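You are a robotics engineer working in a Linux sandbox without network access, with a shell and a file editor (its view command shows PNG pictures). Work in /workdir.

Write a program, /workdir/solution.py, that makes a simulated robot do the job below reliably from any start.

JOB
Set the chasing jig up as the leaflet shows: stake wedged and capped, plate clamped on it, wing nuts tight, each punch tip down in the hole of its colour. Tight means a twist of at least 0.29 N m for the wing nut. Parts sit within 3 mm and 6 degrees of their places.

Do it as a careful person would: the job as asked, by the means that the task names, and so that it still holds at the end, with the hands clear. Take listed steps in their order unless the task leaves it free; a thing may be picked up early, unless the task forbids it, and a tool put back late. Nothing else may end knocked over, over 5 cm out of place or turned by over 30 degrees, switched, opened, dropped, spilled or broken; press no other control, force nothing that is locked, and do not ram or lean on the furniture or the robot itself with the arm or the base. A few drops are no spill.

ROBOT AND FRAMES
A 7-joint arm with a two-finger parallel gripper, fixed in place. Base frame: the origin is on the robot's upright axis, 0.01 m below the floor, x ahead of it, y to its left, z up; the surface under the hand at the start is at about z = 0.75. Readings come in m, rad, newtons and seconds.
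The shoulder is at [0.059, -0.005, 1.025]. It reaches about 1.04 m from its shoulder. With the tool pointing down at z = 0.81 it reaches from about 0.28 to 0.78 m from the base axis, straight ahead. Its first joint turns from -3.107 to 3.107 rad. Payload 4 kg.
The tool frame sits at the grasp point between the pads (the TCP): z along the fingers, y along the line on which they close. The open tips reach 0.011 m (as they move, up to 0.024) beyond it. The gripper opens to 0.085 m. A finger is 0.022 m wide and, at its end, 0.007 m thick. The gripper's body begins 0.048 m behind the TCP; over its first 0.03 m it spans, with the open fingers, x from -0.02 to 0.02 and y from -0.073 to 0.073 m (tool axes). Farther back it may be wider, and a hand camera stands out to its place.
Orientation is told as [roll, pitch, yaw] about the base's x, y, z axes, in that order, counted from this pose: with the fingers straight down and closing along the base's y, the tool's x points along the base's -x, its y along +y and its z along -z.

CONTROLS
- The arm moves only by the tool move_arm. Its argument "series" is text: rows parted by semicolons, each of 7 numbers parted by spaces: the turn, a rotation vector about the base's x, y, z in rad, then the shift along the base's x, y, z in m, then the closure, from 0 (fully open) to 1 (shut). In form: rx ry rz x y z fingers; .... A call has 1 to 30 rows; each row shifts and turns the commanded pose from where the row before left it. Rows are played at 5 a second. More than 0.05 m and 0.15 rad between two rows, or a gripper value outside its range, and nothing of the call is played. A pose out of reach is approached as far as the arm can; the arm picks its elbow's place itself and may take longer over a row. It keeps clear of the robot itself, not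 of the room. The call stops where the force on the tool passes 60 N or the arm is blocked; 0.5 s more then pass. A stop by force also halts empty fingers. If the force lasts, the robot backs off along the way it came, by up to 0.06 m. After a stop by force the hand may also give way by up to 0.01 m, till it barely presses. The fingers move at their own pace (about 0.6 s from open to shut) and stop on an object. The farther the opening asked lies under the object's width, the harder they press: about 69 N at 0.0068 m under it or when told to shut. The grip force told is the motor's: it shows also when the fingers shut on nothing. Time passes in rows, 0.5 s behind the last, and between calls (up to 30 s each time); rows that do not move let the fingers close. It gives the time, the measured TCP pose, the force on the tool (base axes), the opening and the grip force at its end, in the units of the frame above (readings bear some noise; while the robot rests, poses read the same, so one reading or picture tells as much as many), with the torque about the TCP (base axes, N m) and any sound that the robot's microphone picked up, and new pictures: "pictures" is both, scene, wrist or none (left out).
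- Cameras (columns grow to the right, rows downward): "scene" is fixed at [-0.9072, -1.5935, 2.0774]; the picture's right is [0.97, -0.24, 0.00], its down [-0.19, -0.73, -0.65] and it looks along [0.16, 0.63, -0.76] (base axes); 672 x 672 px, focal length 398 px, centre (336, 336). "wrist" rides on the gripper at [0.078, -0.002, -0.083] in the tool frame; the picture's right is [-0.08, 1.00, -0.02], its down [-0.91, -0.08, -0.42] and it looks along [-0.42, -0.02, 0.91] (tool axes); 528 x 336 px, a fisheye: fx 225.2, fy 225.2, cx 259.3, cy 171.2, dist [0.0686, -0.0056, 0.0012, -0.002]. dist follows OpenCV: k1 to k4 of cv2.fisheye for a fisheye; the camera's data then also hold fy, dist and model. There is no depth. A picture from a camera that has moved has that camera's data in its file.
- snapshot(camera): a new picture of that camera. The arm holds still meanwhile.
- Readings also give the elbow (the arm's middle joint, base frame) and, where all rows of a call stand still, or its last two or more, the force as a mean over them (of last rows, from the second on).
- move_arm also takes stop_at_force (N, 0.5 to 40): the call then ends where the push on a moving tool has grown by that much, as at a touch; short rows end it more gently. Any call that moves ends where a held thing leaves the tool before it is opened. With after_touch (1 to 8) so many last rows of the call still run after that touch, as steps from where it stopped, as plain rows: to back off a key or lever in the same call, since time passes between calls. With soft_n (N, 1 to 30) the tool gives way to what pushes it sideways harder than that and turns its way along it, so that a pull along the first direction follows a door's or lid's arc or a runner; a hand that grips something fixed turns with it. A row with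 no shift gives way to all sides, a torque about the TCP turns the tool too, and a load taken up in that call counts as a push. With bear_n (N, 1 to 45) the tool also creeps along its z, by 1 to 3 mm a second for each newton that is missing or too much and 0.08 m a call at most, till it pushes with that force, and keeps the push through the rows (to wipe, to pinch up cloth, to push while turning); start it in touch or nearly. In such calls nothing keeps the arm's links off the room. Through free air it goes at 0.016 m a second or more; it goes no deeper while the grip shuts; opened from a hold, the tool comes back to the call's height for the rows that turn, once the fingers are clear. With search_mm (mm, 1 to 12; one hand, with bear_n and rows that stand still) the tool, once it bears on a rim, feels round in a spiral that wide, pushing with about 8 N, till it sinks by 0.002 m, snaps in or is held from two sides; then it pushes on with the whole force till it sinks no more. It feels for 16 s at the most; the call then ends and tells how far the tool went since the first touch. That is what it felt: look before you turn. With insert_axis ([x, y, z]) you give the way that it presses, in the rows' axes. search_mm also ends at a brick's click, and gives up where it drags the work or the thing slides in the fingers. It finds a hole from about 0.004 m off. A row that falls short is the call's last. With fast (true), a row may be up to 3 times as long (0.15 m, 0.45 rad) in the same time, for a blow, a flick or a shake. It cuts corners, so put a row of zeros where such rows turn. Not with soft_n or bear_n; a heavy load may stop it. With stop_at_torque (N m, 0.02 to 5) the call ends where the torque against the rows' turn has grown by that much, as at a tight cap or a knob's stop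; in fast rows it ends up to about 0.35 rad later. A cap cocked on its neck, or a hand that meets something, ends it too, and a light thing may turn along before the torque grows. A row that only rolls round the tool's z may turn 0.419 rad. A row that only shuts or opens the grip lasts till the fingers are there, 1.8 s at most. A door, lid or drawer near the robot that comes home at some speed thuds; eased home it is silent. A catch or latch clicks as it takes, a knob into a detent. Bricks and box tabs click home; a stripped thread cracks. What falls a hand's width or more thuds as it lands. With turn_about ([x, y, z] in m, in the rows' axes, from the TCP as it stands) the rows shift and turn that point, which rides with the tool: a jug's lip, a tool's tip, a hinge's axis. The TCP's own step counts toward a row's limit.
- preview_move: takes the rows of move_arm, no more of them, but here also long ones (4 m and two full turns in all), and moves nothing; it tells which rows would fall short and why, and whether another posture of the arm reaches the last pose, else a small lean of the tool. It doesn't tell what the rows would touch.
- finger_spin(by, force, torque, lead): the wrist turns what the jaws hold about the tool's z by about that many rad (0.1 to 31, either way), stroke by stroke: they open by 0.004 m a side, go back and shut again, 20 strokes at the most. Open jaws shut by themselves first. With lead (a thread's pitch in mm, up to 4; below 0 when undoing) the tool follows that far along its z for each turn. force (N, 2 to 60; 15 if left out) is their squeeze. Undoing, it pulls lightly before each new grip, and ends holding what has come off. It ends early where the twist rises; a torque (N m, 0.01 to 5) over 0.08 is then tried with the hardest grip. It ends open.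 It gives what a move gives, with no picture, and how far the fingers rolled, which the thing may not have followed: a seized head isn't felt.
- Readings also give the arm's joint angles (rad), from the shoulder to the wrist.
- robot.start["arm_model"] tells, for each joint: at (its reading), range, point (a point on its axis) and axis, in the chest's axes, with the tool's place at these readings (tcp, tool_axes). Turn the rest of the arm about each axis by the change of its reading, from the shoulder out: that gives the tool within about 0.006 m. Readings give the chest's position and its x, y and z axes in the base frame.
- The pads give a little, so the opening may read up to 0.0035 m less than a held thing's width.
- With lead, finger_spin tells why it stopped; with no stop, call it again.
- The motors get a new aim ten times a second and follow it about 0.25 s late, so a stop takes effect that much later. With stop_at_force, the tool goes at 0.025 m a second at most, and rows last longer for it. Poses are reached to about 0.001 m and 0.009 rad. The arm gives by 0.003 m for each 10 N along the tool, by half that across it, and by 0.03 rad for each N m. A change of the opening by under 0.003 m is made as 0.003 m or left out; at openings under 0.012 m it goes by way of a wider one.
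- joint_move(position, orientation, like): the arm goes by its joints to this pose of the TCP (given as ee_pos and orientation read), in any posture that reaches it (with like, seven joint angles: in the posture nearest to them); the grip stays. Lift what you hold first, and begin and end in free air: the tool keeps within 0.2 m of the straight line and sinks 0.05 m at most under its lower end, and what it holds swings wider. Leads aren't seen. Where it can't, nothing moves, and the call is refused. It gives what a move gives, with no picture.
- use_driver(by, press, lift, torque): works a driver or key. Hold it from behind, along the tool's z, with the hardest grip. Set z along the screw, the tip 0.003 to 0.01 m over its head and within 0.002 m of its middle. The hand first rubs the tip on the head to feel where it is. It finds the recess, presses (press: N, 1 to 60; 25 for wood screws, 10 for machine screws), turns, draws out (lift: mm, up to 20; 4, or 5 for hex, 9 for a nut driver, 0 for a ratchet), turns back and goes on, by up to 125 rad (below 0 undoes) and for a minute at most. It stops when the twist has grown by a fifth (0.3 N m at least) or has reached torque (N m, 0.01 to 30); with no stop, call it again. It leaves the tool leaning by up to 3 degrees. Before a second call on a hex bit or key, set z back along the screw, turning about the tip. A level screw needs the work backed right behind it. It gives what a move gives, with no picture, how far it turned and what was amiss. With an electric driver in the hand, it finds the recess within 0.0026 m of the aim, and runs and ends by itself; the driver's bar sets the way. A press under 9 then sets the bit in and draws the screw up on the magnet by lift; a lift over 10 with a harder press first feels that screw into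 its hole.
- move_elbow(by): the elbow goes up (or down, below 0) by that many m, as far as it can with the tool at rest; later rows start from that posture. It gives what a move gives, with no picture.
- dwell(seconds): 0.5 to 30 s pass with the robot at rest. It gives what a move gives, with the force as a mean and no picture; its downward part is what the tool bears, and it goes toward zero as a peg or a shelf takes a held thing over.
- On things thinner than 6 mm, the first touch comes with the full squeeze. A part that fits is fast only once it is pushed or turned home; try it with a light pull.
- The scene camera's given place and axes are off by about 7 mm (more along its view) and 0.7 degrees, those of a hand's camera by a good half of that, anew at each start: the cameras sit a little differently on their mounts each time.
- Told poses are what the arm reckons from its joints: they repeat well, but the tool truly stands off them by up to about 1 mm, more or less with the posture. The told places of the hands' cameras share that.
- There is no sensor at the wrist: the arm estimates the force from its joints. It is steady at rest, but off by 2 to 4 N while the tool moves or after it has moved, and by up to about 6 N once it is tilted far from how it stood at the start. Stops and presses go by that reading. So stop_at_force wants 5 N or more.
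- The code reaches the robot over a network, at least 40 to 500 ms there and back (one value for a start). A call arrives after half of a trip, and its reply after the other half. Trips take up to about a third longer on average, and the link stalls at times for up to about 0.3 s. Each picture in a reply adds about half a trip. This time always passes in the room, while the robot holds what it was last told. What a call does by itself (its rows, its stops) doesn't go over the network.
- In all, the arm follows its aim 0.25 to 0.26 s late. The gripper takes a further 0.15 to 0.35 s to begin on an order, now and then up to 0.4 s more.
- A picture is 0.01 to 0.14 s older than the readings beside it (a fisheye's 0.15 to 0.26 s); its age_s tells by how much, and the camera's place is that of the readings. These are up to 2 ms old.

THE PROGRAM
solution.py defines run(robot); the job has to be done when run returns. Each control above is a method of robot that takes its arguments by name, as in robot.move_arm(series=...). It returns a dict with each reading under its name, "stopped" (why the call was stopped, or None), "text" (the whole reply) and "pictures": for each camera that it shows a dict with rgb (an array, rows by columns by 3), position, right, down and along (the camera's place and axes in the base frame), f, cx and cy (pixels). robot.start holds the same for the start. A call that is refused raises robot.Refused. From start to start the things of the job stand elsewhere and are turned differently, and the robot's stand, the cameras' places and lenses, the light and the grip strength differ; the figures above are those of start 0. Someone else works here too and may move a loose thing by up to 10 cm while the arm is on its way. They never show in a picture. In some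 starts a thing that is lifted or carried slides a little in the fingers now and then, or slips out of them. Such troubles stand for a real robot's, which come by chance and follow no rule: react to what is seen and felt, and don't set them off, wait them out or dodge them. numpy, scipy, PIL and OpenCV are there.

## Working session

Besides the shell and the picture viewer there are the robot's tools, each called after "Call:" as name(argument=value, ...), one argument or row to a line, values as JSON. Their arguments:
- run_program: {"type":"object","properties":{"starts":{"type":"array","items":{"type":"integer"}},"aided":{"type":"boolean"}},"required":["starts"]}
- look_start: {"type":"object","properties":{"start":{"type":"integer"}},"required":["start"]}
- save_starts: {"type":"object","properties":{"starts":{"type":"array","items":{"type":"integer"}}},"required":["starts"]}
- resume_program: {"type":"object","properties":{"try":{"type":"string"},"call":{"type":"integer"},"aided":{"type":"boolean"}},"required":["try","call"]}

Start 0 reads:
time: 0.0
ee_pos: [0.4281, 0.1691, 1.0574]
orientation: [0.002, -0.002, -0.002]
ft_force: [0.0, 0.0, 0.0]
torque: [0.0, 0.0, 0.0]
finger_gap: 0.0851
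grip_force: 0.1
joint angles: [-0.138, 0.323, -0.777, 1.532, 0.229, 1.379, 2.484]
elbow: [0.1871, -0.0251, 1.4251]
chest position: [-0.0, 0.0001, 1.0249]
chest axes: [[1.0, 0.0, 0.0], [0.0, 1.0, 0.0], [0.0, 0.0, 1.0]]
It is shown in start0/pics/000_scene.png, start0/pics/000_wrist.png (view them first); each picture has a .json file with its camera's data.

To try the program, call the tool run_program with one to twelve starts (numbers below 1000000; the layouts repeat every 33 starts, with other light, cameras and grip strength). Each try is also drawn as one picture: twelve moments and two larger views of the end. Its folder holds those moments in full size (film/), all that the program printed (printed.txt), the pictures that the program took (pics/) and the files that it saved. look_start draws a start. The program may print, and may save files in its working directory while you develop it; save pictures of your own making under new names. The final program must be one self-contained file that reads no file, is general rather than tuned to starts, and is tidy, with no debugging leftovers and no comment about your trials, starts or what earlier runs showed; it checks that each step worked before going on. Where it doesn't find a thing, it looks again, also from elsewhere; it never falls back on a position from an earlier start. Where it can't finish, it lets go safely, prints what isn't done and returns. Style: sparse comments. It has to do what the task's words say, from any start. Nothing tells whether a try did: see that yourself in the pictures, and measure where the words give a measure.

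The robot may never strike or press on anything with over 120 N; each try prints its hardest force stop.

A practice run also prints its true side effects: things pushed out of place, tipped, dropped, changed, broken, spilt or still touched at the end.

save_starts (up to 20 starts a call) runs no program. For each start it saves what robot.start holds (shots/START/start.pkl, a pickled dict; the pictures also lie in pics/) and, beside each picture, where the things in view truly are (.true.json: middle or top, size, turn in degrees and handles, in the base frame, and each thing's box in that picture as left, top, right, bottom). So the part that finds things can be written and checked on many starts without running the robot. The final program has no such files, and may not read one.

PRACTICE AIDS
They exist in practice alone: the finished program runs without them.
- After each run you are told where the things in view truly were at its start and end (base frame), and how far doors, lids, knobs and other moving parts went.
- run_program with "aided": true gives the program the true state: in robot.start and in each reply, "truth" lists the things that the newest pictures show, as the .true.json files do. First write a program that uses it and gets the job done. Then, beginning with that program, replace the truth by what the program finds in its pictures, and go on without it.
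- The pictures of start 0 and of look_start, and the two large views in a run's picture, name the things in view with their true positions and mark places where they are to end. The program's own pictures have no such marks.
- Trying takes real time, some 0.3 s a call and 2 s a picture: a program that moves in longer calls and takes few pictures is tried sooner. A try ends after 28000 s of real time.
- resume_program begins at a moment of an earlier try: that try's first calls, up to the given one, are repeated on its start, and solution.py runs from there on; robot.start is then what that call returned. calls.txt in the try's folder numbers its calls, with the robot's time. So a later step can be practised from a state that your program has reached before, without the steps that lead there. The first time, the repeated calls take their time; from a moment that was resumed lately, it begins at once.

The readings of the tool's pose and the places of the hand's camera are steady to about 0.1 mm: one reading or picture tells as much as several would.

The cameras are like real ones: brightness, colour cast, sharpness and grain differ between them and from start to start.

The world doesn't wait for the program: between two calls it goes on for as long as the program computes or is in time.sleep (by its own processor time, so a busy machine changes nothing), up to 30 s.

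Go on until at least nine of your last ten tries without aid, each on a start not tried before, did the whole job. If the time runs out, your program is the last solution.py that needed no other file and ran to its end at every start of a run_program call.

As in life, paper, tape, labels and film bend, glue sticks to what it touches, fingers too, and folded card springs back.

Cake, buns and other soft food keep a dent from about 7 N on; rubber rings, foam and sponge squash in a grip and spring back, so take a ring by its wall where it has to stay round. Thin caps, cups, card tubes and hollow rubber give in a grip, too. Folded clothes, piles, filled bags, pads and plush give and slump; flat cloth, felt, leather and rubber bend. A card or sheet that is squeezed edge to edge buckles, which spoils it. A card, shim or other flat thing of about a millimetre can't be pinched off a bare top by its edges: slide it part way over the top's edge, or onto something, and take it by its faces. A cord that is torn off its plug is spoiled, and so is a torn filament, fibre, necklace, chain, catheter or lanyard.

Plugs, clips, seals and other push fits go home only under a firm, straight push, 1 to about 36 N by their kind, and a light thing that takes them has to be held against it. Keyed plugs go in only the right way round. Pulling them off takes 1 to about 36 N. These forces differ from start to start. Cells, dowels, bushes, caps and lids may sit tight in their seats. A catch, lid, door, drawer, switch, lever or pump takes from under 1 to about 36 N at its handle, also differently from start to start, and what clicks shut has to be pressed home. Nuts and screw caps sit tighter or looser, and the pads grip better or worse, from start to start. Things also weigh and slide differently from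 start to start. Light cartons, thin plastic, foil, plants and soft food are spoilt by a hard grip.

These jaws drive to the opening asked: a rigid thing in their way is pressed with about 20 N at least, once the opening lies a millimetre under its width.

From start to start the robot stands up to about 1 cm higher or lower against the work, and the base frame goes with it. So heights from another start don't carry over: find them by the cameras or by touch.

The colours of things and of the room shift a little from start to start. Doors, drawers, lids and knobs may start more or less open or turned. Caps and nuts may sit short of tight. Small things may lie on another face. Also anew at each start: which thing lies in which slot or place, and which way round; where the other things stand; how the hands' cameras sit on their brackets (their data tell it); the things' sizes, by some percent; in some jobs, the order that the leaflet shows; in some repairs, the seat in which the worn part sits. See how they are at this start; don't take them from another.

```bash
cd /workdir; ls -laR . | head -50; cat start0/pics/*.json; nproc; free -g; python3 -c "import cv2, scipy, numpy; print(cv2.__version__, scipy.__version__, numpy.__version__)"
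```

```text
.:
total 16
drwxr-xr-x  4 agent agent 4096 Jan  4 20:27 .
drwxr-xr-x 22 root  root  4096 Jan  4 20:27 ..
drwxr-xr-x  2 agent agent 4096 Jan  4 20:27 pics
drwxr-xr-x  3 agent agent 4096 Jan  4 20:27 start0

./pics:
total 8
drwxr-xr-x 2 agent agent 4096 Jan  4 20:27 .
drwxr-xr-x 4 agent agent 4096 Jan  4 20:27 ..

./start0:
total 12
drwxr-xr-x 3 agent agent 4096 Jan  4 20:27 .
drwxr-xr-x 4 agent agent 4096 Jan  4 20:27 ..
drwxr-xr-x 2 agent agent 4096 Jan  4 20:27 pics

./start0/pics:
total 968
drwxr-xr-x 2 agent agent   4096 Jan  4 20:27 .
drwxr-xr-x 3 agent agent   4096 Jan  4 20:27 ..
-rw-r--r-- 1 agent agent    200 Jan  1  1970 000_scene.json
-rw-r--r-- 1 agent agent 731417 Jan  1  1970 000_scene.png
-rw-r--r-- 1 agent agent    272 Jan  1  1970 000_wrist.json
-rw-r--r-- 1 agent agent 237764 Jan  1  1970 000_wrist.png
{"position": [-0.9072, -1.5935, 2.0774], "right": [0.9696, -0.2448, 0.0], "down": [-0.1852, -0.7334, -0.6541], "along": [0.1601, 0.6341, -0.7565], "f": 398.5, "cx": 336.0, "cy": 336.0, "age_s": 0.044}{"position": [0.3499, 0.1676, 1.1394], "right": [0.0793, 0.9967, 0.0191], "down": [0.9055, -0.08, 0.4169], "along": [0.417, -0.0157, -0.9087], "f": 225.2, "cx": 259.3, "cy": 171.2, "fy": 225.2, "dist": [0.0686, -0.0056, 0.0012, -0.002], "model": "fisheye", "age_s": 0.248}2
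               total        used        free      shared  buff/cache   available
Mem:               3           0           3           0           0           3
Swap:              0           0           0
4.12.0 1.16.1 2.3.5
```

View /workdir/start0/pics/000_scene.png

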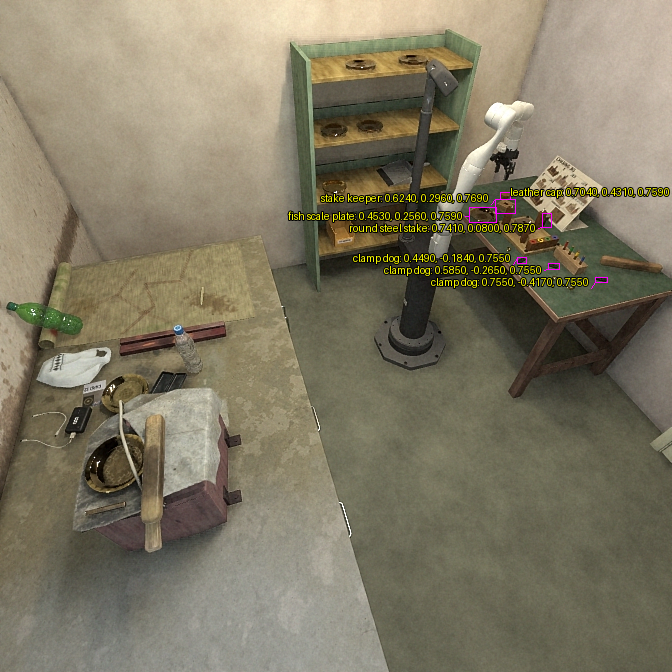

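View /workdir/start0/pics/000_wrist.png

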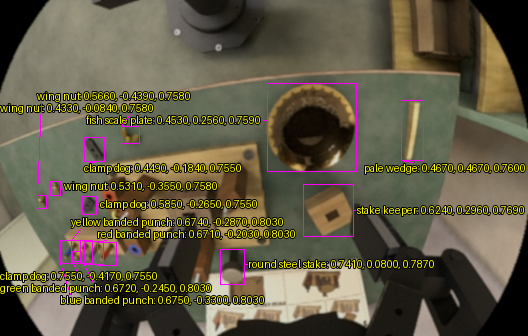

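Call:
save_starts(
  starts=[0,1,2,3,4,5,6,7,8,9,10,11,12,13,14,15,16,17,18,19],
)

```text
shots/0: start.pkl, pics/000_scene.true.json, pics/000_wrist.true.json
shots/1: start.pkl, pics/000_scene.true.json, pics/000_wrist.true.json
shots/2: start.pkl, pics/000_scene.true.json, pics/000_wrist.true.json
shots/3: start.pkl, pics/000_scene.true.json, pics/000_wrist.true.json
shots/4: start.pkl, pics/000_scene.true.json, pics/000_wrist.true.json
shots/5: start.pkl, pics/000_scene.true.json, pics/000_wrist.true.json
shots/6: start.pkl, pics/000_scene.true.json, pics/000_wrist.true.json
shots/7: start.pkl, pics/000_scene.true.json, pics/000_wrist.true.json
shots/8: start.pkl, pics/000_scene.true.json, pics/000_wrist.true.json
shots/9: start.pkl, pics/000_scene.true.json, pics/000_wrist.true.json
shots/10: start.pkl, pics/000_scene.true.json, pics/000_wrist.true.json
shots/11: start.pkl, pics/000_scene.true.json, pics/000_wrist.true.json
shots/12: start.pkl, pics/000_scene.true.json, pics/000_wrist.true.json
shots/13: start.pkl, pics/000_scene.true.json, pics/000_wrist.true.json
shots/14: start.pkl, pics/000_scene.true.json, pics/000_wrist.true.json
shots/15: start.pkl, pics/000_scene.true.json, pics/000_wrist.true.json
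shots/16: start.pkl, pics/000_scene.true.json, pics/000_wrist.true.json
shots/17: start.pkl, pics/000_scene.true.json, pics/000_wrist.true.json
shots/18: start.pkl, pics/000_scene.true.json, pics/000_wrist.true.json
shots/19: start.pkl, pics/000_scene.true.json, pics/000_wrist.true.json
```

Call:
save_starts(
  starts=[20,21,22,23,24,25,26,27,28,29,30,31,32],
)

```text
shots/20: start.pkl, pics/000_scene.true.json, pics/000_wrist.true.json
shots/21: start.pkl, pics/000_scene.true.json, pics/000_wrist.true.json
shots/22: start.pkl, pics/000_scene.true.json, pics/000_wrist.true.json
shots/23: start.pkl, pics/000_scene.true.json, pics/000_wrist.true.json
shots/24: start.pkl, pics/000_scene.true.json, pics/000_wrist.true.json
shots/25: start.pkl, pics/000_scene.true.json, pics/000_wrist.true.json
shots/26: start.pkl, pics/000_scene.true.json, pics/000_wrist.true.json
shots/27: start.pkl, pics/000_scene.true.json, pics/000_wrist.true.json
shots/28: start.pkl, pics/000_scene.true.json, pics/000_wrist.true.json
shots/29: start.pkl, pics/000_scene.true.json, pics/000_wrist.true.json
shots/30: start.pkl, pics/000_scene.true.json, pics/000_wrist.true.json
shots/31: start.pkl, pics/000_scene.true.json, pics/000_wrist.true.json
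shots/32: start.pkl, pics/000_scene.true.json, pics/000_wrist.true.json
```

```bash
cd /workdir; ls shots/0 shots/0/pics; cat shots/0/pics/*.true.json; python3 -c "
import pickle
s=pickle.load(open('shots/0/start.pkl','rb'))
for k,v in s.items():
    if k=='pictures':
        for c,p in v.items(): print(c,{a:(b if a!='rgb' else b.shape) for a,b in p.items()})
    else: print(k,v)
"
```

```text
shots/0:
pics
start.pkl

shots/0/pics:
000_scene.json
000_scene.png
000_scene.true.json
000_wrist.json
000_wrist.png
000_wrist.true.json
{"time_s": 0.0, "things": [{"name": "round steel stake", "centre": [0.741, 0.08, 0.787], "size": [0.048, 0.048, 0.074], "yaw": -8.0, "tilt": 0, "foot_top_z": [0.75, 0.824], "box": [542, 213, 551, 227]}, {"name": "pale wedge", "centre": [0.467, 0.467, 0.76], "size": [0.012, 0.12, 0.02], "yaw": -87.0, "tilt": 0, "foot_top_z": [0.75, 0.77]}, {"name": "leather cap", "centre": [0.704, 0.431, 0.759], "size": [0.056, 0.056, 0.017], "yaw": -22.0, "tilt": 0, "foot_top_z": [0.75, 0.767], "box": [500, 192, 510, 199]}, {"name": "fish scale plate", "centre": [0.453, 0.256, 0.759], "size": [0.158, 0.154, 0.018], "yaw": 124.0, "tilt": 0, "foot_top_z": [0.75, 0.768], "box": [469, 207, 496, 222]}, {"name": "clamp dog", "centre": [0.585, -0.265, 0.755], "size": [0.049, 0.021, 0.01], "yaw": 131.0, "tilt": 0, "foot_top_z": [0.75, 0.76], "box": [548, 263, 559, 269]}, {"name": "clamp dog", "centre": [0.755, -0.417, 0.755], "size": [0.049, 0.021, 0.01], "yaw": -31.0, "tilt": 0, "foot_top_z": [0.75, 0.76], "box": [595, 277, 607, 282]}, {"name": "clamp dog", "centre": [0.449, -0.184, 0.755], "size": [0.049, 0.021, 0.01], "yaw": 23.0, "tilt": 0, "foot_top_z": [0.75, 0.76], "box": [517, 257, 526, 263]}, {"name": "red banded punch", "centre": [0.671, -0.203, 0.803], "size":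 [0.012, 0.012, 0.094], "yaw": 127.0, "tilt": 0, "foot_top_z": [0.756, 0.85]}, {"name": "yellow banded punch", "centre": [0.674, -0.287, 0.803], "size": [0.012, 0.012, 0.094], "yaw": -173.0, "tilt": 0, "foot_top_z": [0.756, 0.85]}, {"name": "green banded punch", "centre": [0.672, -0.245, 0.803], "size": [0.012, 0.012, 0.094], "yaw": 160.0, "tilt": 0, "foot_top_z": [0.756, 0.85]}, {"name": "blue banded punch", "centre": [0.675, -0.33, 0.803], "size": [0.012, 0.012, 0.094], "yaw": 32.0, "tilt": 0, "foot_top_z": [0.756, 0.85]}, {"name": "wing nut", "centre": [0.433, -0.084, 0.758], "size": [0.038, 0.015, 0.02], "yaw": -123.0, "tilt": 90, "foot_top_z": [0.75, 0.765]}, {"name": "wing nut", "centre": [0.566, -0.439, 0.758], "size": [0.038, 0.015, 0.02], "yaw": 156.0, "tilt": 90, "foot_top_z": [0.75, 0.765]}, {"name": "wing nut", "centre": [0.531, -0.355, 0.758], "size": [0.038, 0.015, 0.02], "yaw": 16.0, "tilt": 90, "foot_top_z": [0.75, 0.765]}, {"name": "stake keeper", "centre": [0.624, 0.296, 0.769], "size": [0.077, 0.077, 0.038], "yaw": -63.0, "tilt": 0, "foot_top_z": [0.75, 0.788], "box": [495, 199, 515, 213]}]}{"time_s": 0.0, "things": [{"name": "round steel stake", "centre": [0.741, 0.08, 0.787], "size": [0.048, 0.048, 0.074], "yaw": -8.0, "tilt": 0, "foot_top_z": [0.75, 0.824], "box": [220, 249, 244, 284]}, {"name": "pale wedge", "centre": [0.467, 0.467, 0.76], "size": [0.012, 0.12, 0.02], "yaw": -87.0, "tilt": 0, "foot_top_z": [0.75, 0.77], "box": [401, 100, 423, 160]}, {"name": "leather cap", "centre": [0.704, 0.431, 0.759], "size": [0.056, 0.056, 0.017], "yaw": -22.0, "tilt": 0, "foot_top_z": [0.75, 0.767]}, {"name": "fish scale plate", "centre": [0.453, 0.256, 0.759], "size": [0.158, 0.154, 0.018], "yaw": 124.0, "tilt": 0, "foot_top_z": [0.75, 0.768], "box": [267, 83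, 356, 171]}, {"name": "clamp dog", "centre": [0.585, -0.265, 0.755], "size": [0.049, 0.021, 0.01], "yaw": 131.0, "tilt": 0, "foot_top_z": [0.75, 0.76], "box": [82, 196, 96, 214]}, {"name": "clamp dog", "centre": [0.755, -0.417, 0.755], "size": [0.049, 0.021, 0.01], "yaw": -31.0, "tilt": 0, "foot_top_z": [0.75, 0.76], "box": [72, 251, 81, 261]}, {"name": "clamp dog", "centre": [0.449, -0.184, 0.755], "size": [0.049, 0.021, 0.01], "yaw": 23.0, "tilt": 0, "foot_top_z": [0.75, 0.76], "box": [84, 137, 104, 161]}, {"name": "red banded punch", "centre": [0.671, -0.203, 0.803], "size": [0.012, 0.012, 0.094], "yaw": 127.0, "tilt": 0, "foot_top_z": [0.756, 0.85], "box": [97, 242, 116, 265]}, {"name": "yellow banded punch", "centre": [0.674, -0.287, 0.803], "size": [0.012, 0.012, 0.094], "yaw": -173.0, "tilt": 0, "foot_top_z": [0.756, 0.85], "box": [71, 240, 92, 263]}, {"name": "green banded punch", "centre": [0.672, -0.245, 0.803], "size": [0.012, 0.012, 0.094], "yaw": 160.0, "tilt": 0, "foot_top_z": [0.756, 0.85], "box": [84, 241, 103, 264]}, {"name": "blue banded punch", "centre": [0.675, -0.33, 0.803], "size": [0.012, 0.012, 0.094], "yaw": 32.0, "tilt": 0, "foot_top_z": [0.756, 0.85], "box": [60, 240, 80, 263]}, {"name": "wing nut", "centre": [0.433, -0.084, 0.758], "size": [0.038, 0.015, 0.02], "yaw": -123.0, "tilt": 90, "foot_top_z": [0.75, 0.765], "box": [121, 126, 139, 143]}, {"name": "wing nut", "centre": [0.566, -0.439, 0.758], "size": [0.038, 0.015, 0.02], "yaw": 156.0, "tilt": 90, "foot_top_z": [0.75, 0.765], "box": [37, 195, 46, 208]}, {"name": "wing nut", "centre": [0.531, -0.355, 0.758], "size": [0.038, 0.015, 0.02], "yaw": 16.0, "tilt": 90, "foot_top_z": [0.75, 0.765], "box": [50, 181, 60, 195]}, {"name": "stake keeper", "centre": [0.624, 0.296, 0.769], "size": [0.077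, 0.077, 0.038], "yaw": -63.0, "tilt": 0, "foot_top_z": [0.75, 0.788], "box": [303, 184, 353, 236]}]}stopped None
text time: 0.0
ee_pos: [0.4281, 0.1691, 1.0574]
orientation: [0.002, -0.002, -0.002]
ft_force: [0.0, 0.0, 0.0]
torque: [0.0, 0.0, 0.0]
finger_gap: 0.0851
grip_force: 0.1
joint angles: [-0.138, 0.323, -0.777, 1.532, 0.229, 1.379, 2.484]
elbow: [0.1871, -0.0251, 1.4251]
chest position: [-0.0, 0.0001, 1.0249]
chest axes: [[1.0, 0.0, 0.0], [0.0, 1.0, 0.0], [0.0, 0.0, 1.0]]
time 0.0
ee_pos [0.4281, 0.1691, 1.0574]
orientation [0.002, -0.002, -0.002]
ft_force [0.0, 0.0, 0.0]
torque [0.0, 0.0, 0.0]
finger_gap 0.0851
grip_force 0.1
joint angles [-0.138, 0.323, -0.777, 1.532, 0.229, 1.379, 2.484]
elbow [0.1871, -0.0251, 1.4251]
chest position [-0.0, 0.0001, 1.0249]
chest axes [[1.0, 0.0, 0.0], [0.0, 1.0, 0.0], [0.0, 0.0, 1.0]]
scene {'position': array([-0.9072, -1.5935,  2.0774]), 'right': array([ 0.9696, -0.2448,  0.    ]), 'down': array([-0.1852, -0.7334, -0.6541]), 'along': array([ 0.1601,  0.6341, -0.7565]), 'f': 398.5, 'cx': 336.0, 'cy': 336.0, 'age_s': 0.044, 'rgb': (672, 672, 3)}
wrist {'position': array([0.3499, 0.1676, 1.1394]), 'right': array([0.0793, 0.9967, 0.0191]), 'down': array([ 0.9055, -0.08  ,  0.4169]), 'along': array([ 0.417 , -0.0157, -0.9087]), 'f': 225.2, 'cx': 259.3, 'cy': 171.2, 'fy': 225.2, 'dist': array([ 0.0686, -0.0056,  0.0012, -0.002 ]), 'model': 'fisheye', 'age_s': 0.248, 'rgb': (336, 528, 3)}
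arm_model {'at': [-0.13771, 0.32254, -0.7758, 1.53275, 0.22811, 1.37811, 2.4843], 'range': [[-3.05433, 3.05433], [-2.19911, 2.19911], [-3.05433, 3.05433], [0.03491, 2.53073], [-3.05433, 3.05433], [-2.04204, 2.04204], [-3.05433, 3.05433]], 'point': [[0.06, 0.0, -0.1284], [0.0593, -0.0053, 0.0], [0.1244, -0.0208, 0.1995], [0.1869, -0.0249, 0.4005], [0.3456, 0.105, 0.3623], [0.4279, 0.1685, 0.3422], [0.428, 0.1688, 0.1747]], 'axis': [[0.0, 0.0, 1.0], [0.1373, 0.9905, 0.0], [-0.314, 0.0435, -0.9484], [-0.5599, 0.7983, 0.222], [-0.7782, -0.5986, 0.19], [-0.6098, 0.7926, 0.0], [-0.0012, -0.0009, 1.0]], 'slides': [False, False, False, False, False, False, False], 'tcp': [0.4282, 0.169, 0.0327], 'tool_axes': [[-1.0, 0.0015, -0.0012], [0.0015, 1.0, 0.0009], [0.0012, 0.0009, -1.0]]}
```

```bash
cd /workdir; cat > tab.py <<'E'
import json,pickle,sys
for s in range(33):
    st=pickle.load(open(f'shots/{s}/start.pkl','rb'))
    T={}
    for c in('scene','wrist'):
        for t in json.load(open(f'shots/{s}/pics/000_{c}.true.json'))['things']:
            T[(t['name'],tuple(t['centre']))]=t
    print('==',s,st['ee_pos'],st['orientation'],st['pictures']['scene']['position'], st['joint angles'])
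    if s<int(sys.argv[1]):
      for k,t in sorted(T.items()):
        print('  ',t['name'],t['centre'],t['size'],t['yaw'],t['tilt'],t['foot_top_z'],{a:b for a,b in t.items() if a not in('name','centre','size','yaw','tilt','foot_top_z','box')})
E
python3 tab.py 6
```

```text
== 0 [0.4281, 0.1691, 1.0574] [0.002, -0.002, -0.002] [-0.9072 -1.5935  2.0774] [-0.138, 0.323, -0.777, 1.532, 0.229, 1.379, 2.484]
   blue banded punch [0.675, -0.33, 0.803] [0.012, 0.012, 0.094] 32.0 0 [0.756, 0.85] {}
   clamp dog [0.449, -0.184, 0.755] [0.049, 0.021, 0.01] 23.0 0 [0.75, 0.76] {}
   clamp dog [0.585, -0.265, 0.755] [0.049, 0.021, 0.01] 131.0 0 [0.75, 0.76] {}
   clamp dog [0.755, -0.417, 0.755] [0.049, 0.021, 0.01] -31.0 0 [0.75, 0.76] {}
   fish scale plate [0.453, 0.256, 0.759] [0.158, 0.154, 0.018] 124.0 0 [0.75, 0.768] {}
   green banded punch [0.672, -0.245, 0.803] [0.012, 0.012, 0.094] 160.0 0 [0.756, 0.85] {}
   leather cap [0.704, 0.431, 0.759] [0.056, 0.056, 0.017] -22.0 0 [0.75, 0.767] {}
   pale wedge [0.467, 0.467, 0.76] [0.012, 0.12, 0.02] -87.0 0 [0.75, 0.77] {}
   red banded punch [0.671, -0.203, 0.803] [0.012, 0.012, 0.094] 127.0 0 [0.756, 0.85] {}
   round steel stake [0.741, 0.08, 0.787] [0.048, 0.048, 0.074] -8.0 0 [0.75, 0.824] {}
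   stake keeper [0.624, 0.296, 0.769] [0.077, 0.077, 0.038] -63.0 0 [0.75, 0.788] {}
   wing nut [0.433, -0.084, 0.758] [0.038, 0.015, 0.02] -123.0 90 [0.75, 0.765] {}
   wing nut [0.531, -0.355, 0.758] [0.038, 0.015, 0.02] 16.0 90 [0.75, 0.765] {}
   wing nut [0.566, -0.439, 0.758] [0.038, 0.015, 0.02] 156.0 90 [0.75, 0.765] {}
   yellow banded punch [0.674, -0.287, 0.803] [0.012, 0.012, 0.094] -173.0 0 [0.756, 0.85] {}
== 1 [0.4562, -0.055, 1.0941] [-0.002, 0.002, 0.0] [ 1.2994 -1.6439  2.1131] [0.812, 0.571, 1.639, 1.494, -0.571, 1.672, -2.367]
   blue banded punch [0.652, 0.214, 0.796] [0.012, 0.012, 0.094] 7.0 0 [0.749, 0.842] {}
   clamp dog [0.521, -0.011, 0.748] [0.049, 0.021, 0.01] -169.0 0 [0.743, 0.752] {}
   clamp dog [0.6, 0.12, 0.748] [0.049, 0.021, 0.01] -87.0 0 [0.743, 0.752] {}
   clamp dog [0.628, -0.033, 0.748] [0.049, 0.021, 0.01] 28.0 0 [0.743, 0.752] {}
   fish scale plate [0.181, 0.516, 0.752] [0.157, 0.153, 0.018] 113.0 0 [0.743, 0.761] {}
   green banded punch [0.697, 0.143, 0.796] [0.012, 0.012, 0.094] -20.0 0 [0.749, 0.842] {}
   pale wedge [0.284, 0.725, 0.753] [0.012, 0.12, 0.02] 74.0 0 [0.743, 0.763] {}
   red banded punch [0.72, 0.108, 0.796] [0.012, 0.012, 0.094] -13.0 0 [0.749, 0.842] {}
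   round steel stake [0.479, 0.55, 0.78] [0.048, 0.048, 0.074] -40.0 0 [0.743, 0.817] {}
   wing nut [0.553, 0.065, 0.75] [0.038, 0.015, 0.02] 147.0 90 [0.743, 0.758] {}
   wing nut [0.862, 0.11, 0.75] [0.038, 0.015, 0.02] -87.0 90 [0.743, 0.758] {}
   yellow banded punch [0.675, 0.178, 0.796] [0.012, 0.012, 0.094] -138.0 0 [0.749, 0.842] {}
== 2 [0.3978, 0.2293, 1.13] [0.0, 0.0, 0.0] [-0.8379 -1.4441  2.2208] [0.379, 0.241, -0.29, 1.323, 0.068, 1.588, 2.482]
   blue banded punch [0.533, -0.092, 0.786] [0.012, 0.012, 0.094] -106.0 0 [0.739, 0.834] {}
   clamp dog [0.328, 0.124, 0.738] [0.049, 0.021, 0.01] -61.0 0 [0.733, 0.743] {}
   clamp dog [0.412, -0.055, 0.738] [0.049, 0.021, 0.01] -162.0 0 [0.733, 0.743] {}
   clamp dog [0.72, -0.015, 0.738] [0.049, 0.021, 0.01] 45.0 0 [0.733, 0.743] {}
   fish scale plate [0.386, 0.42, 0.742] [0.158, 0.154, 0.018] -163.0 0 [0.733, 0.751] {}
   green banded punch [0.579, -0.163, 0.786] [0.012, 0.012, 0.094] -105.0 0 [0.739, 0.834] {}
   leather cap [0.621, 0.495, 0.742] [0.056, 0.056, 0.017] -31.0 0 [0.733, 0.751] {}
   pale wedge [0.407, 0.618, 0.743] [0.012, 0.12, 0.02] -53.0 0 [0.733, 0.753] {}
   red banded punch [0.556, -0.128, 0.786] [0.012, 0.012, 0.094] 15.0 0 [0.739, 0.834] {}
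   round steel stake [0.74, 0.511, 0.771] [0.048, 0.048, 0.074] -143.0 0 [0.733, 0.808] {}
   wing nut [0.501, -0.223, 0.741] [0.039, 0.015, 0.02] 107.0 90 [0.733, 0.749] {}
   wing nut [0.576, -0.303, 0.741] [0.039, 0.015, 0.02] -147.0 90 [0.733, 0.749] {}
   wing nut [0.756, -0.129, 0.741] [0.039, 0.015, 0.02] -105.0 90 [0.733, 0.749] {}
   yellow banded punch [0.602, -0.199, 0.786] [0.012, 0.012, 0.094] -48.0 0 [0.739, 0.834] {}
== 3 [0.2971, 0.2308, 1.1302] [0.0, 0.0, 0.0] [ 0.9881 -1.0252  2.3019] [0.747, 0.04, -0.021, 1.548, 0.0, 1.553, 2.372]
   blue banded punch [0.59, 0.216, 0.79] [0.012, 0.012, 0.101] 40.0 0 [0.74, 0.841] {}
   clamp dog [0.54, -0.017, 0.739] [0.053, 0.023, 0.01] 21.0 0 [0.734, 0.744] {}
   clamp dog [0.556, 0.093, 0.739] [0.053, 0.023, 0.01] -113.0 0 [0.734, 0.744] {}
   clamp dog [0.632, 0.329, 0.739] [0.053, 0.023, 0.01] -33.0 0 [0.734, 0.744] {}
   fish scale plate [0.093, 0.487, 0.743] [0.17, 0.166, 0.019] 122.0 0 [0.734, 0.753] {}
   green banded punch [0.525, 0.279, 0.79] [0.012, 0.012, 0.101] -68.0 0 [0.74, 0.841] {}
   leather cap [-0.045, 0.682, 0.743] [0.06, 0.06, 0.019] -77.0 0 [0.733, 0.752] {}
   pale wedge [-0.003, 0.619, 0.744] [0.012, 0.129, 0.021] -30.0 0 [0.733, 0.755] {}
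   red banded punch [0.623, 0.184, 0.79] [0.012, 0.012, 0.101] -175.0 0 [0.74, 0.841] {}
   round steel stake [0.29, 0.79, 0.773] [0.052, 0.052, 0.08] -105.0 0 [0.733, 0.813] {}
   wing nut [0.333, 0.107, 0.742] [0.041, 0.017, 0.022] 140.0 90 [0.733, 0.75] {}
   wing nut [0.694, 0.229, 0.742] [0.041, 0.017, 0.022] -6.0 90 [0.733, 0.75] {}
   yellow banded punch [0.558, 0.248, 0.79] [0.012, 0.012, 0.101] 27.0 0 [0.74, 0.841] {}
== 4 [0.4273, -0.1696, 1.0681] [0.002, -0.002, 0.0] [-0.2803  0.9628  2.2975] [0.086, 0.253, 0.686, 1.543, -0.164, 1.403, -2.529]
   blue banded punch [0.485, -0.154, 0.794] [0.012, 0.012, 0.095] -74.0 0 [0.747, 0.842] {}
   clamp dog [0.391, -0.248, 0.746] [0.05, 0.021, 0.01] -92.0 0 [0.741, 0.751] {}
   clamp dog [0.429, -0.324, 0.746] [0.05, 0.021, 0.01] -168.0 0 [0.741, 0.751] {}
   clamp dog [0.444, -0.419, 0.746] [0.05, 0.021, 0.01] 107.0 0 [0.741, 0.751] {}
   fish scale plate [0.392, 0.344, 0.75] [0.159, 0.155, 0.018] -87.0 0 [0.741, 0.759] {}
   green banded punch [0.484, -0.111, 0.794] [0.012, 0.012, 0.095] -101.0 0 [0.747, 0.842] {}
   leather cap [0.713, 0.476, 0.75] [0.057, 0.057, 0.017] 64.0 0 [0.741, 0.758] {}
   pale wedge [0.564, 0.533, 0.751] [0.012, 0.121, 0.02] 111.0 0 [0.741, 0.761] {}
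   punch stand [0.485, -0.175, 0.766] [0.179, 0.058, 0.051] -89.0 0 [0.741, 0.791] {}
   red banded punch [0.486, -0.24, 0.794] [0.012, 0.012, 0.095] 153.0 0 [0.747, 0.842] {}
   round steel stake [0.642, 0.143, 0.778] [0.049, 0.049, 0.075] 40.0 0 [0.741, 0.816] {}
   wing nut [0.351, -0.173, 0.749] [0.039, 0.016, 0.02] -106.0 90 [0.741, 0.756] {}
   wing nut [0.579, -0.271, 0.749] [0.039, 0.016, 0.02] -178.0 90 [0.741, 0.756] {}
   wing nut [0.579, -0.089, 0.749] [0.039, 0.016, 0.02] 122.0 90 [0.741, 0.756] {}
   yellow banded punch [0.485, -0.197, 0.794] [0.012, 0.012, 0.095] -121.0 0 [0.747, 0.842] {}
== 5 [0.4601, -0.0186, 1.1139] [-0.001, 0.0, 0.0] [-0.8555 -1.6973  2.3387] [0.894, 0.588, 1.691, 1.438, -0.593, 1.747, -2.436]
   blue banded punch [0.431, -0.281, 0.803] [0.012, 0.012, 0.1] 100.0 0 [0.754, 0.853] {}
   clamp dog [0.239, -0.485, 0.752] [0.052, 0.022, 0.01] -17.0 0 [0.747, 0.758] {}
   clamp dog [0.352, -0.507, 0.752] [0.052, 0.022, 0.01] -13.0 0 [0.747, 0.758] {}
   clamp dog [0.554, -0.373, 0.752] [0.052, 0.022, 0.01] 75.0 0 [0.747, 0.758] {}
   fish scale plate [0.685, 0.311, 0.757] [0.167, 0.163, 0.019] 123.0 0 [0.747, 0.766] {}
   green banded punch [0.409, -0.414, 0.803] [0.012, 0.012, 0.1] 89.0 0 [0.754, 0.853] {}
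   leaflet [0.795, -0.135, 0.89] [0.452, 0.207, 0.286] -105.0 0 [0.747, 1.033] {}
   leather cap [0.474, 0.321, 0.757] [0.06, 0.06, 0.018] 59.0 0 [0.747, 0.766] {}
   pale wedge [0.545, 0.389, 0.758] [0.012, 0.127, 0.021] 12.0 0 [0.747, 0.768] {}
   red banded punch [0.423, -0.325, 0.803] [0.012, 0.012, 0.1] 160.0 0 [0.754, 0.853] {}
   round steel stake [0.671, 0.032, 0.787] [0.051, 0.051, 0.078] -174.0 0 [0.747, 0.826] {}
   stake keeper [0.569, 0.13, 0.768] [0.082, 0.082, 0.041] -78.0 0 [0.747, 0.788] {}
   wing nut [0.179, -0.401, 0.756] [0.041, 0.016, 0.021] 170.0 90 [0.747, 0.764] {}
   wing nut [0.312, -0.317, 0.756] [0.041, 0.016, 0.021] 52.0 90 [0.747, 0.764] {}
   wing nut [0.35, -0.246, 0.756] [0.041, 0.016, 0.021] -91.0 90 [0.747, 0.764] {}
   yellow banded punch [0.416, -0.37, 0.803] [0.012, 0.012, 0.1] -105.0 0 [0.754, 0.853] {}
== 6 [0.1785, 0.3309, 1.133] [0.0, 0.0, 0.0] [-1.0385 -1.752   2.2745] [1.225, 0.089, 0.003, 1.487, 0.0, 1.566, 1.918]
== 7 [0.1107, 0.3594, 1.0878] [0.0, 0.0, 0.0] [ 0.5831 -1.5526  2.1517] [1.419, 0.124, -0.009, 1.592, 0.002, 1.426, 1.714]
== 8 [0.2739, 0.3689, 1.0709] [0.0, 0.0, 0.0] [-0.556  -1.8564  2.2863] [1.016, 0.281, -0.035, 1.447, 0.009, 1.415, 2.089]
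== 9 [0.4485, 0.1029, 1.0511] [0.002, -0.002, -0.002] [-0.9845 -1.9241  2.2942] [-0.562, 0.508, -1.286, 1.552, 0.489, 1.449, 2.391]
== 10 [0.0901, 0.3652, 1.1681] [0.002, 0.0, 0.002] [ 0.1989 -1.5881  2.2104] [1.503, 0.127, 0.021, 1.332, -0.003, 1.682, 1.66]
== 11 [0.3001, 0.3484, 1.0876] [0.0, 0.0, 0.0] [-0.2481 -1.6221  2.1866] [0.949, 0.265, -0.019, 1.412, 0.005, 1.464, 2.173]
== 12 [0.4473, -0.1076, 1.1369] [0.0, 0.0, 0.0] [-0.7192 -2.0117  2.0959] [0.157, 0.22, 0.572, 1.344, -0.119, 1.611, -2.742]
== 13 [0.4062, -0.1402, 1.1304] [0.0, 0.0, 0.0] [-0.37   -2.0663  2.1617] [0.227, 0.155, 0.747, 1.454, -0.105, 1.573, -2.627]
== 14 [0.3927, -0.2992, 1.0571] [0.001, 0.002, 0.002] [-0.5894 -1.676   1.9677] [-0.635, 0.333, 0.143, 1.417, -0.047, 1.396, -2.36]
== 15 [0.2986, 0.2295, 1.1193] [0.0, 0.0, 0.0] [-0.4268 -2.476   1.5299] [0.714, 0.042, -0.051, 1.581, 0.002, 1.518, 2.377]
== 16 [0.3579, 0.1183, 1.1709] [0.0, 0.0, -0.003] [ 0.3904 -1.3927  2.326 ] [0.094, 0.03, -0.29, 1.431, 0.009, 1.682, 2.754]
== 17 [0.3944, 0.2371, 1.1573] [0.0, 0.0, 0.002] [ 0.6714 -1.7119  2.0164] [0.504, 0.239, -0.15, 1.229, 0.035, 1.676, 2.494]
== 18 [0.3713, 0.2719, 1.1009] [0.0, 0.0, -0.002] [-0.2594 -1.4515  2.1796] [0.562, 0.248, -0.204, 1.4, 0.051, 1.497, 2.375]
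== 19 [0.2601, 0.3788, 1.0971] [0.0, 0.0, -0.002] [-0.2898 -1.4063  2.332 ] [1.093, 0.276, 0.014, 1.368, -0.003, 1.497, 2.061]
== 20 [0.2415, -0.2884, 1.1257] [0.002, 0.0, 0.0] [-1.7095 -1.7667  1.9905] [-0.969, 0.063, 0.049, 1.539, -0.003, 1.541, -2.124]
== 21 [0.358, 0.2881, 1.1089] [0.002, 0.0, 0.0] [-0.2851 -1.5299  2.2644] [0.792, 0.239, 0.038, 1.379, -0.01, 1.522, 2.388]
== 22 [0.2568, 0.2746, 1.1138] [0.0, 0.0, -0.002] [-0.3956  0.8363  2.151 ] [0.942, 0.059, -0.003, 1.581, 0.0, 1.503, 2.196]
== 23 [0.3755, -0.0316, 1.1467] [0.005, 0.002, -0.002] [ 0.4122 -1.5435  2.2353] [1.876, -0.614, 1.134, 1.555, 0.565, 1.829, 2.477]
== 24 [0.0881, 0.3659, 1.1298] [0.002, 0.0, 0.0] [-0.4553 -1.5236  2.2994] [1.489, 0.124, -0.002, 1.456, 0.0, 1.56, 1.651]
== 25 [0.3327, 0.269, 1.1137] [0.0, 0.0, 0.002] [ 0.3692 -2.1107  2.3266] [0.723, 0.168, -0.065, 1.456, 0.01, 1.518, 2.356]
== 26 [0.2582, -0.2739, 1.143] [0.0, 0.0, 0.002] [-0.5835 -1.5226  1.95  ] [-0.935, 0.056, 0.014, 1.491, -0.002, 1.593, -2.19]
== 27 [0.2063, 0.3154, 1.1458] [0.002, -0.002, 0.004] [-0.0832 -2.2255  2.1397] [1.129, 0.079, -0.003, 1.459, 0.0, 1.604, 2.012]
== 28 [0.3438, 0.1522, 1.1305] [0.0, 0.0, 0.004] [ 1.057  -1.6421  2.1406] [0.276, 0.026, -0.218, 1.564, 0.005, 1.553, 2.651]
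== 29 [0.1355, -0.3511, 1.0989] [-0.002, 0.0, -0.002] [-2.1192  0.2533  2.1764] [-1.358, 0.11, 0.005, 1.571, 0.0, 1.459, -1.78]
== 30 [0.4227, 0.1802, 1.0984] [0.0, -0.002, 0.002] [-0.9403  0.5382  2.2754] [-0.079, 0.297, -0.745, 1.419, 0.201, 1.501, 2.485]
== 31 [0.1816, 0.3295, 1.1059] [0.0, 0.0, 0.0] [ 0.6909 -1.7394  1.8321] [1.213, 0.091, 0.0, 1.571, 0.0, 1.48, 1.929]
== 32 [0.4256, 0.1736, 1.0669] [0.0, 0.0, 0.0] [-0.5127 -1.4005  2.2185] [-0.119, 0.316, -0.768, 1.508, 0.22, 1.407, 2.482]
```

```bash
cd /workdir; python3 -c "
import pickle,numpy as np
from PIL import Image
ims=[pickle.load(open(f'shots/{s}/start.pkl','rb'))['pictures']['wrist']['rgb'] for s in range(12)]
Image.fromarray(np.vstack([np.hstack(ims[i*3:i*3+3]) for i in range(4)])).save('pics/m.png')
"
```

```text
(no output)
```

View /workdir/pics/m.png

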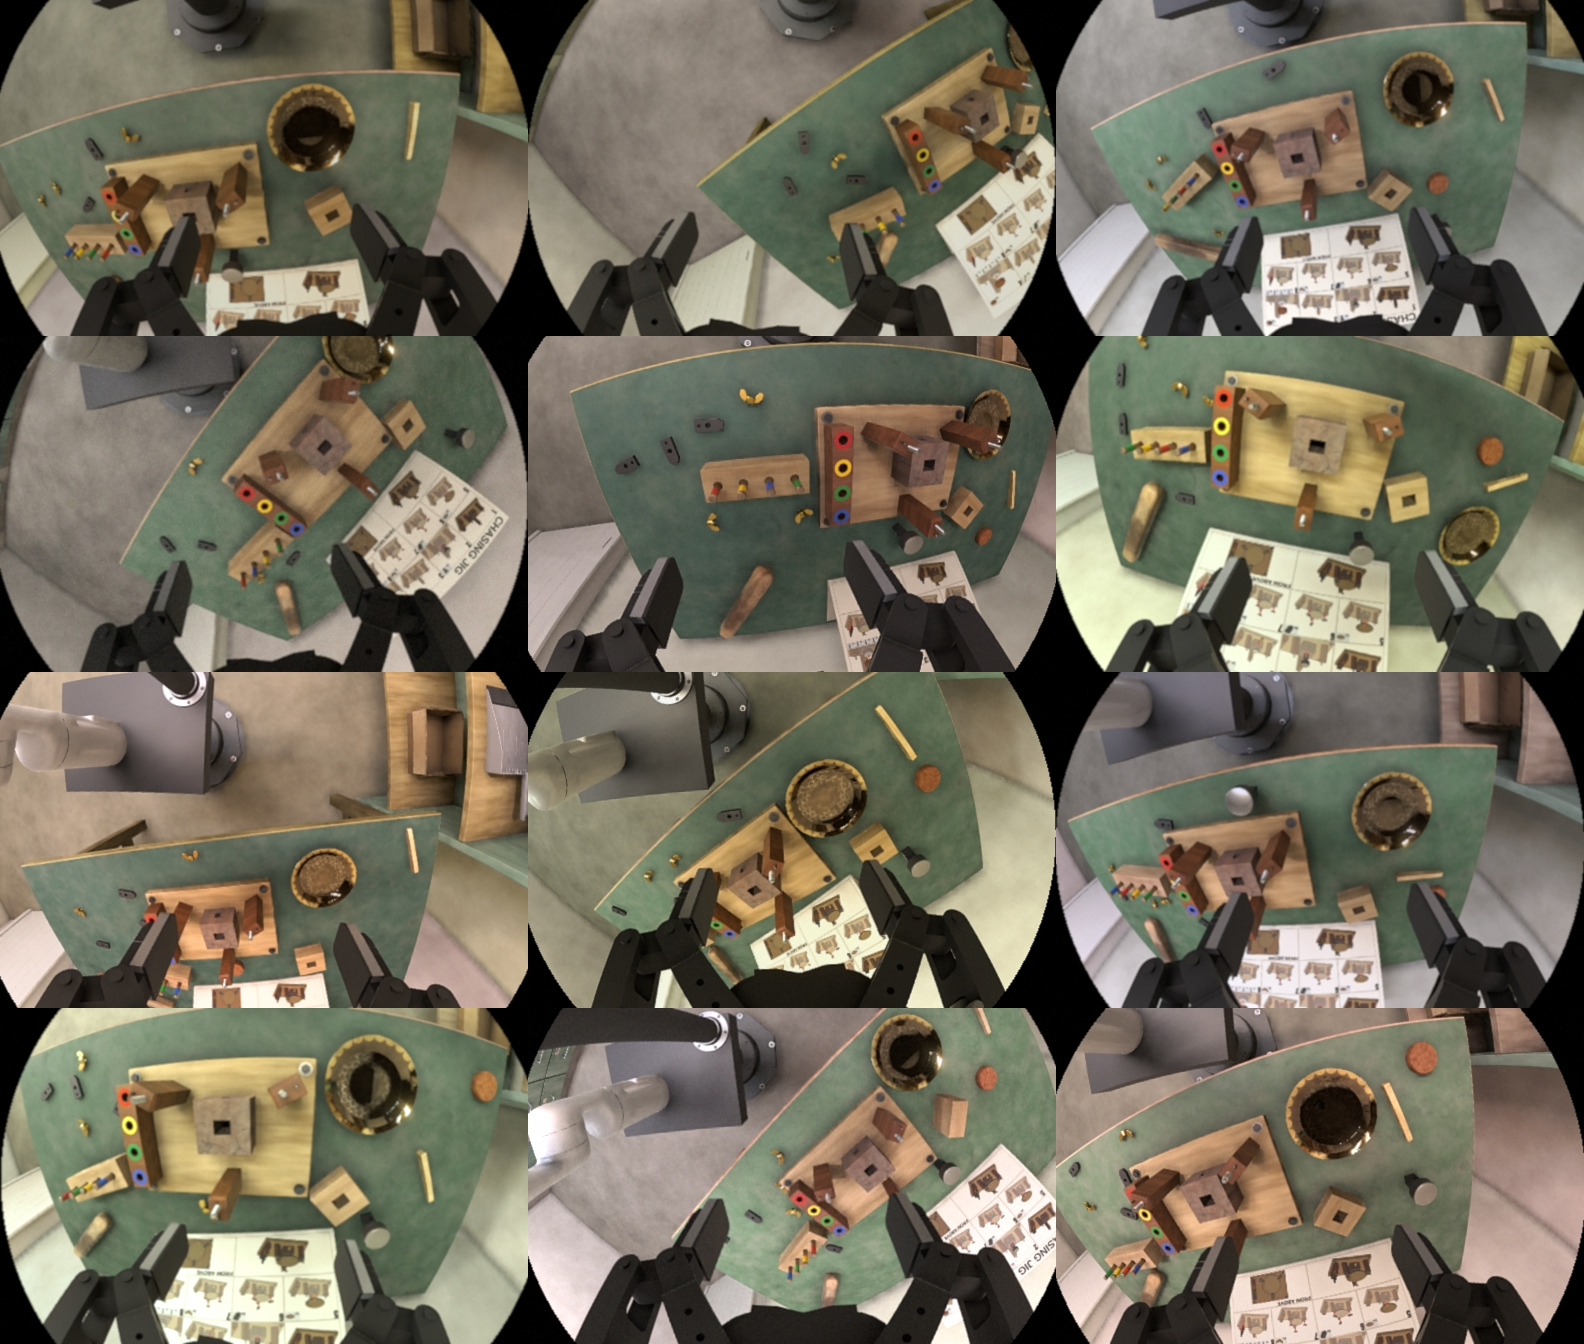

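```bash
cd /workdir; mkdir -p dev; cat > dev/base0.py <<'E'
import numpy as np, cv2, pickle, json
from scipy.spatial.transform import Rotation as Rot
R0=np.diag([-1.,1.,-1.])
def Rz(a): return Rot.from_rotvec([0,0,a]).as_matrix()
def Ry(a): return Rot.from_rotvec([0,a,0]).as_matrix()
def Rx(a): return Rot.from_rotvec([a,0,0]).as_matrix()
class Arm:
    def __init__(s,robot):
        s.r=robot; s.grip=0.; s.upd(robot.start); s.n=0
    def upd(s,d):
        s.d=d; s.p=np.array(d['ee_pos'],float)
        s.R=Rot.from_euler('xyz',d['orientation']).as_matrix()@R0
        return d
    def go(s,p,R=None,grip=None,step=0.045,**kw):
        if R is None: R=s.R
        if grip is not None: s.grip=grip
        dp=np.array(p)-s.p; rv=Rot.from_matrix(R@s.R.T).as_rotvec()
        n=int(max(1,np.ceil(np.linalg.norm(dp)/step),np.ceil(np.linalg.norm(rv)/0.14)))
        rows=[' '.join('%.6f'%v for v in [*(rv/n),*(dp/n),s.grip])]*n
        for i in range(0,n,30):
            d=s.upd(s.r.move_arm(series=';'.join(rows[i:i+30]),**kw))
            if d['stopped']: print('STOP',d['stopped']); break
        return d
    def snap(s,name=None):
        d=s.r.snapshot(camera='wrist')
        s.n+=1
        pickle.dump(d,open('snap_%s.pkl'%(name or '%03d'%s.n),'wb'))
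        return d
E
cat dev/base0.py > solution.py; cat >> solution.py <<'E'
def run(robot):
    a=Arm(robot)
    print(robot.start.get('truth'))
    yaw=np.radians(-15)
    f=Rz(yaw)@[1,0,0]; l=Rz(yaw)@[0,1,0]
    c=np.array([0.795,-0.135,0.89])
    R=Rz(yaw)@Ry(-0.55)@R0
    for dl,back,up in[(0,0.17,0.17),(0.11,0.10,0.17),(-0.11,0.10,0.17),(-0.11,0.13,0.09),(0.11,0.13,0.09),(0,0.12,0.14)]:
        d=a.go(c-f*back+l*dl+[0,0,up],R)
        print(d['text'])
        d=a.snap()
        print(d['text']); print(d.keys()); print(d.get('truth'))
    for p in [(0.53,-0.06,1.0),(0.45,-0.06,0.97),(0.53,-0.16,0.97),(0.53,0.06,0.97)]:
        a.go(p,Rz(yaw)@R0); d=a.snap(); print(d.get('truth'))
E
```

```text
(no output)
```

Call:
run_program(
  starts=[5],
  aided=true,
)

```text
start 5: the program ran to its end; ended at 18 s after 20 calls; force stops 0; side effects: none; picture: runs/003_start5/film.png
truly, at the start (base frame, m): round steel stake middle [0.671, 0.032, 0.787], turned -174.0 degrees; pale wedge middle [0.545, 0.389, 0.758], turned 12.0 degrees; leather cap middle [0.474, 0.321, 0.757], turned 59.0 degrees; fish scale plate middle [0.685, 0.311, 0.757], turned 123.0 degrees; clamp dog middle [0.352, -0.507, 0.752], turned -13.0 degrees; clamp dog middle [0.239, -0.485, 0.752], turned -17.0 degrees; clamp dog middle [0.554, -0.373, 0.752], turned 75.0 degrees; red banded punch middle [0.423, -0.325, 0.803], turned 160.0 degrees; yellow banded punch middle [0.416, -0.37, 0.803], turned -105.0 degrees; green banded punch middle [0.409, -0.414, 0.803], turned 89.0 degrees; blue banded punch middle [0.431, -0.281, 0.803], turned 100.0 degrees; wing nut middle [0.179, -0.401, 0.756], turned 170.0 degrees; wing nut middle [0.35, -0.246, 0.756], turned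 -91.0 degrees; wing nut middle [0.312, -0.317, 0.756], turned 52.0 degrees; stake keeper middle [0.569, 0.13, 0.768], turned -78.0 degrees; leaflet middle [0.795, -0.135, 0.89], turned -105.0 degrees
truly, at the end (base frame, m): round steel stake middle [0.671, 0.032, 0.787], turned -174.0 degrees; pale wedge middle [0.545, 0.389, 0.758], turned 12.0 degrees; leather cap middle [0.474, 0.321, 0.757], turned 59.0 degrees; fish scale plate middle [0.685, 0.311, 0.757], turned 123.0 degrees; clamp dog middle [0.352, -0.507, 0.752], turned -13.0 degrees; clamp dog middle [0.239, -0.485, 0.752], turned -17.0 degrees; clamp dog middle [0.554, -0.373, 0.752], turned 75.0 degrees; red banded punch middle [0.423, -0.325, 0.803], turned 160.0 degrees; yellow banded punch middle [0.416, -0.37, 0.803], turned -105.0 degrees; green banded punch middle [0.409, -0.414, 0.803], turned 89.0 degrees; blue banded punch middle [0.431, -0.281, 0.803], turned 100.0 degrees; wing nut middle [0.312, -0.317, 0.756], turned 52.0 degrees; stake keeper middle [0.569, 0.13, 0.768], turned -78.0 degrees; leaflet middle [0.795, -0.135, 0.89], turned -105.0 degrees
tilt': 90, 'foot_top_z': [0.747, 0.764]}, {'name': 'wing nut', 'centre': [0.312, -0.317, 0.756], 'size': [0.041, 0.016, 0.021], 'yaw': 52.0, 'tilt': 90, 'foot_top_z': [0.747, 0.764]}, {'name': 'leaflet', 'centre': [0.795, -0.135, 0.89], 'size': [0.452, 0.207, 0.286], 'yaw': -105.0, 'tilt': 0, 'foot_top_z': [0.747, 1.033]}, {'name': 'punch stand', 'centre': [0.42, -0.348, 0.774], 'size': [0.187, 0.061, 0.053], 'yaw': -99.0, 'tilt': 0, 'foot_top_z': [0.747, 0.8]}]
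[{'name': 'round steel stake', 'centre': [0.671, 0.032, 0.787], 'size': [0.051, 0.051, 0.078], 'yaw': -174.0, 'tilt': 0, 'foot_top_z': [0.747, 0.826]}, {'name': 'pale wedge', 'centre': [0.545, 0.389, 0.758], 'size': [0.012, 0.127, 0.021], 'yaw': 12.0, 'tilt': 0, 'foot_top_z': [0.747, 0.768]}, {'name': 'leather cap', 'centre': [0.474, 0.321, 0.757], 'size': [0.06, 0.06, 0.018], 'yaw': 59.0, 'tilt': 0, 'foot_top_z': [0.747, 0.766]}, {'name': 'fish scale plate', 'centre': [0.685, 0.311, 0.757], 'size': [0.167, 0.163, 0.019], 'yaw': 123.0, 'tilt': 0, 'foot_top_z': [0.747, 0.766]}, {'name': 'clamp dog', 'centre': [0.352, -0.507, 0.752], 'size': [0.052, 0.022, 0.01], 'yaw': -13.0, 'tilt': 0, 'foot_top_z': [0.747, 0.758]}, {'name': 'clamp dog', 'centre': [0.239, -0.485, 0.752], 'size': [0.052, 0.022, 0.01], 'yaw': -17.0, 'tilt': 0, 'foot_top_z': [0.747, 0.758]}, {'name': 'clamp dog', 'centre': [0.554, -0.373, 0.752], 'size': [0.052, 0.022, 0.01], 'yaw': 75.0, 'tilt': 0, 'foot_top_z': [0.747, 0.758]}, {'name': 'red banded punch', 'centre': [0.423, -0.325, 0.803], 'size': [0.012, 0.012, 0.1], 'yaw': 160.0, 'tilt': 0, 'foot_top_z': [0.754, 0.853]}, {'name': 'yellow banded punch', 'centre': [0.416, -0.37, 0.803], 'size': [0.012, 0.012, 0.1], 'yaw': -105.0, 'tilt': 0, 'foot_top_z': [0.754, 0.853]}, {'name': 'green banded punch', 'centre': [0.409, -0.414, 0.803], 'size': [0.012, 0.012, 0.1], 'yaw': 89.0, 'tilt': 0, 'foot_top_z': [0.754, 0.853]}, {'name': 'blue banded punch', 'centre': [0.431, -0.281, 0.803], 'size': [0.012, 0.012, 0.1], 'yaw': 100.0, 'tilt': 0, 'foot_top_z': [0.754, 0.853]}, {'name': 'wing nut', 'centre': [0.312, -0.317, 0.756], 'size': [0.041, 0.016, 0.021], 'yaw': 52.0, 'tilt': 90, 'foot_top_z': [0.747, 0.764]}, {'name': 'stake keeper', 'centre': [0.569, 0.13, 0.768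], 'size': [0.082, 0.082, 0.041], 'yaw': -78.0, 'tilt': 0, 'foot_top_z': [0.747, 0.788]}, {'name': 'leaflet', 'centre': [0.795, -0.135, 0.89], 'size': [0.452, 0.207, 0.286], 'yaw': -105.0, 'tilt': 0, 'foot_top_z': [0.747, 1.033]}]
```

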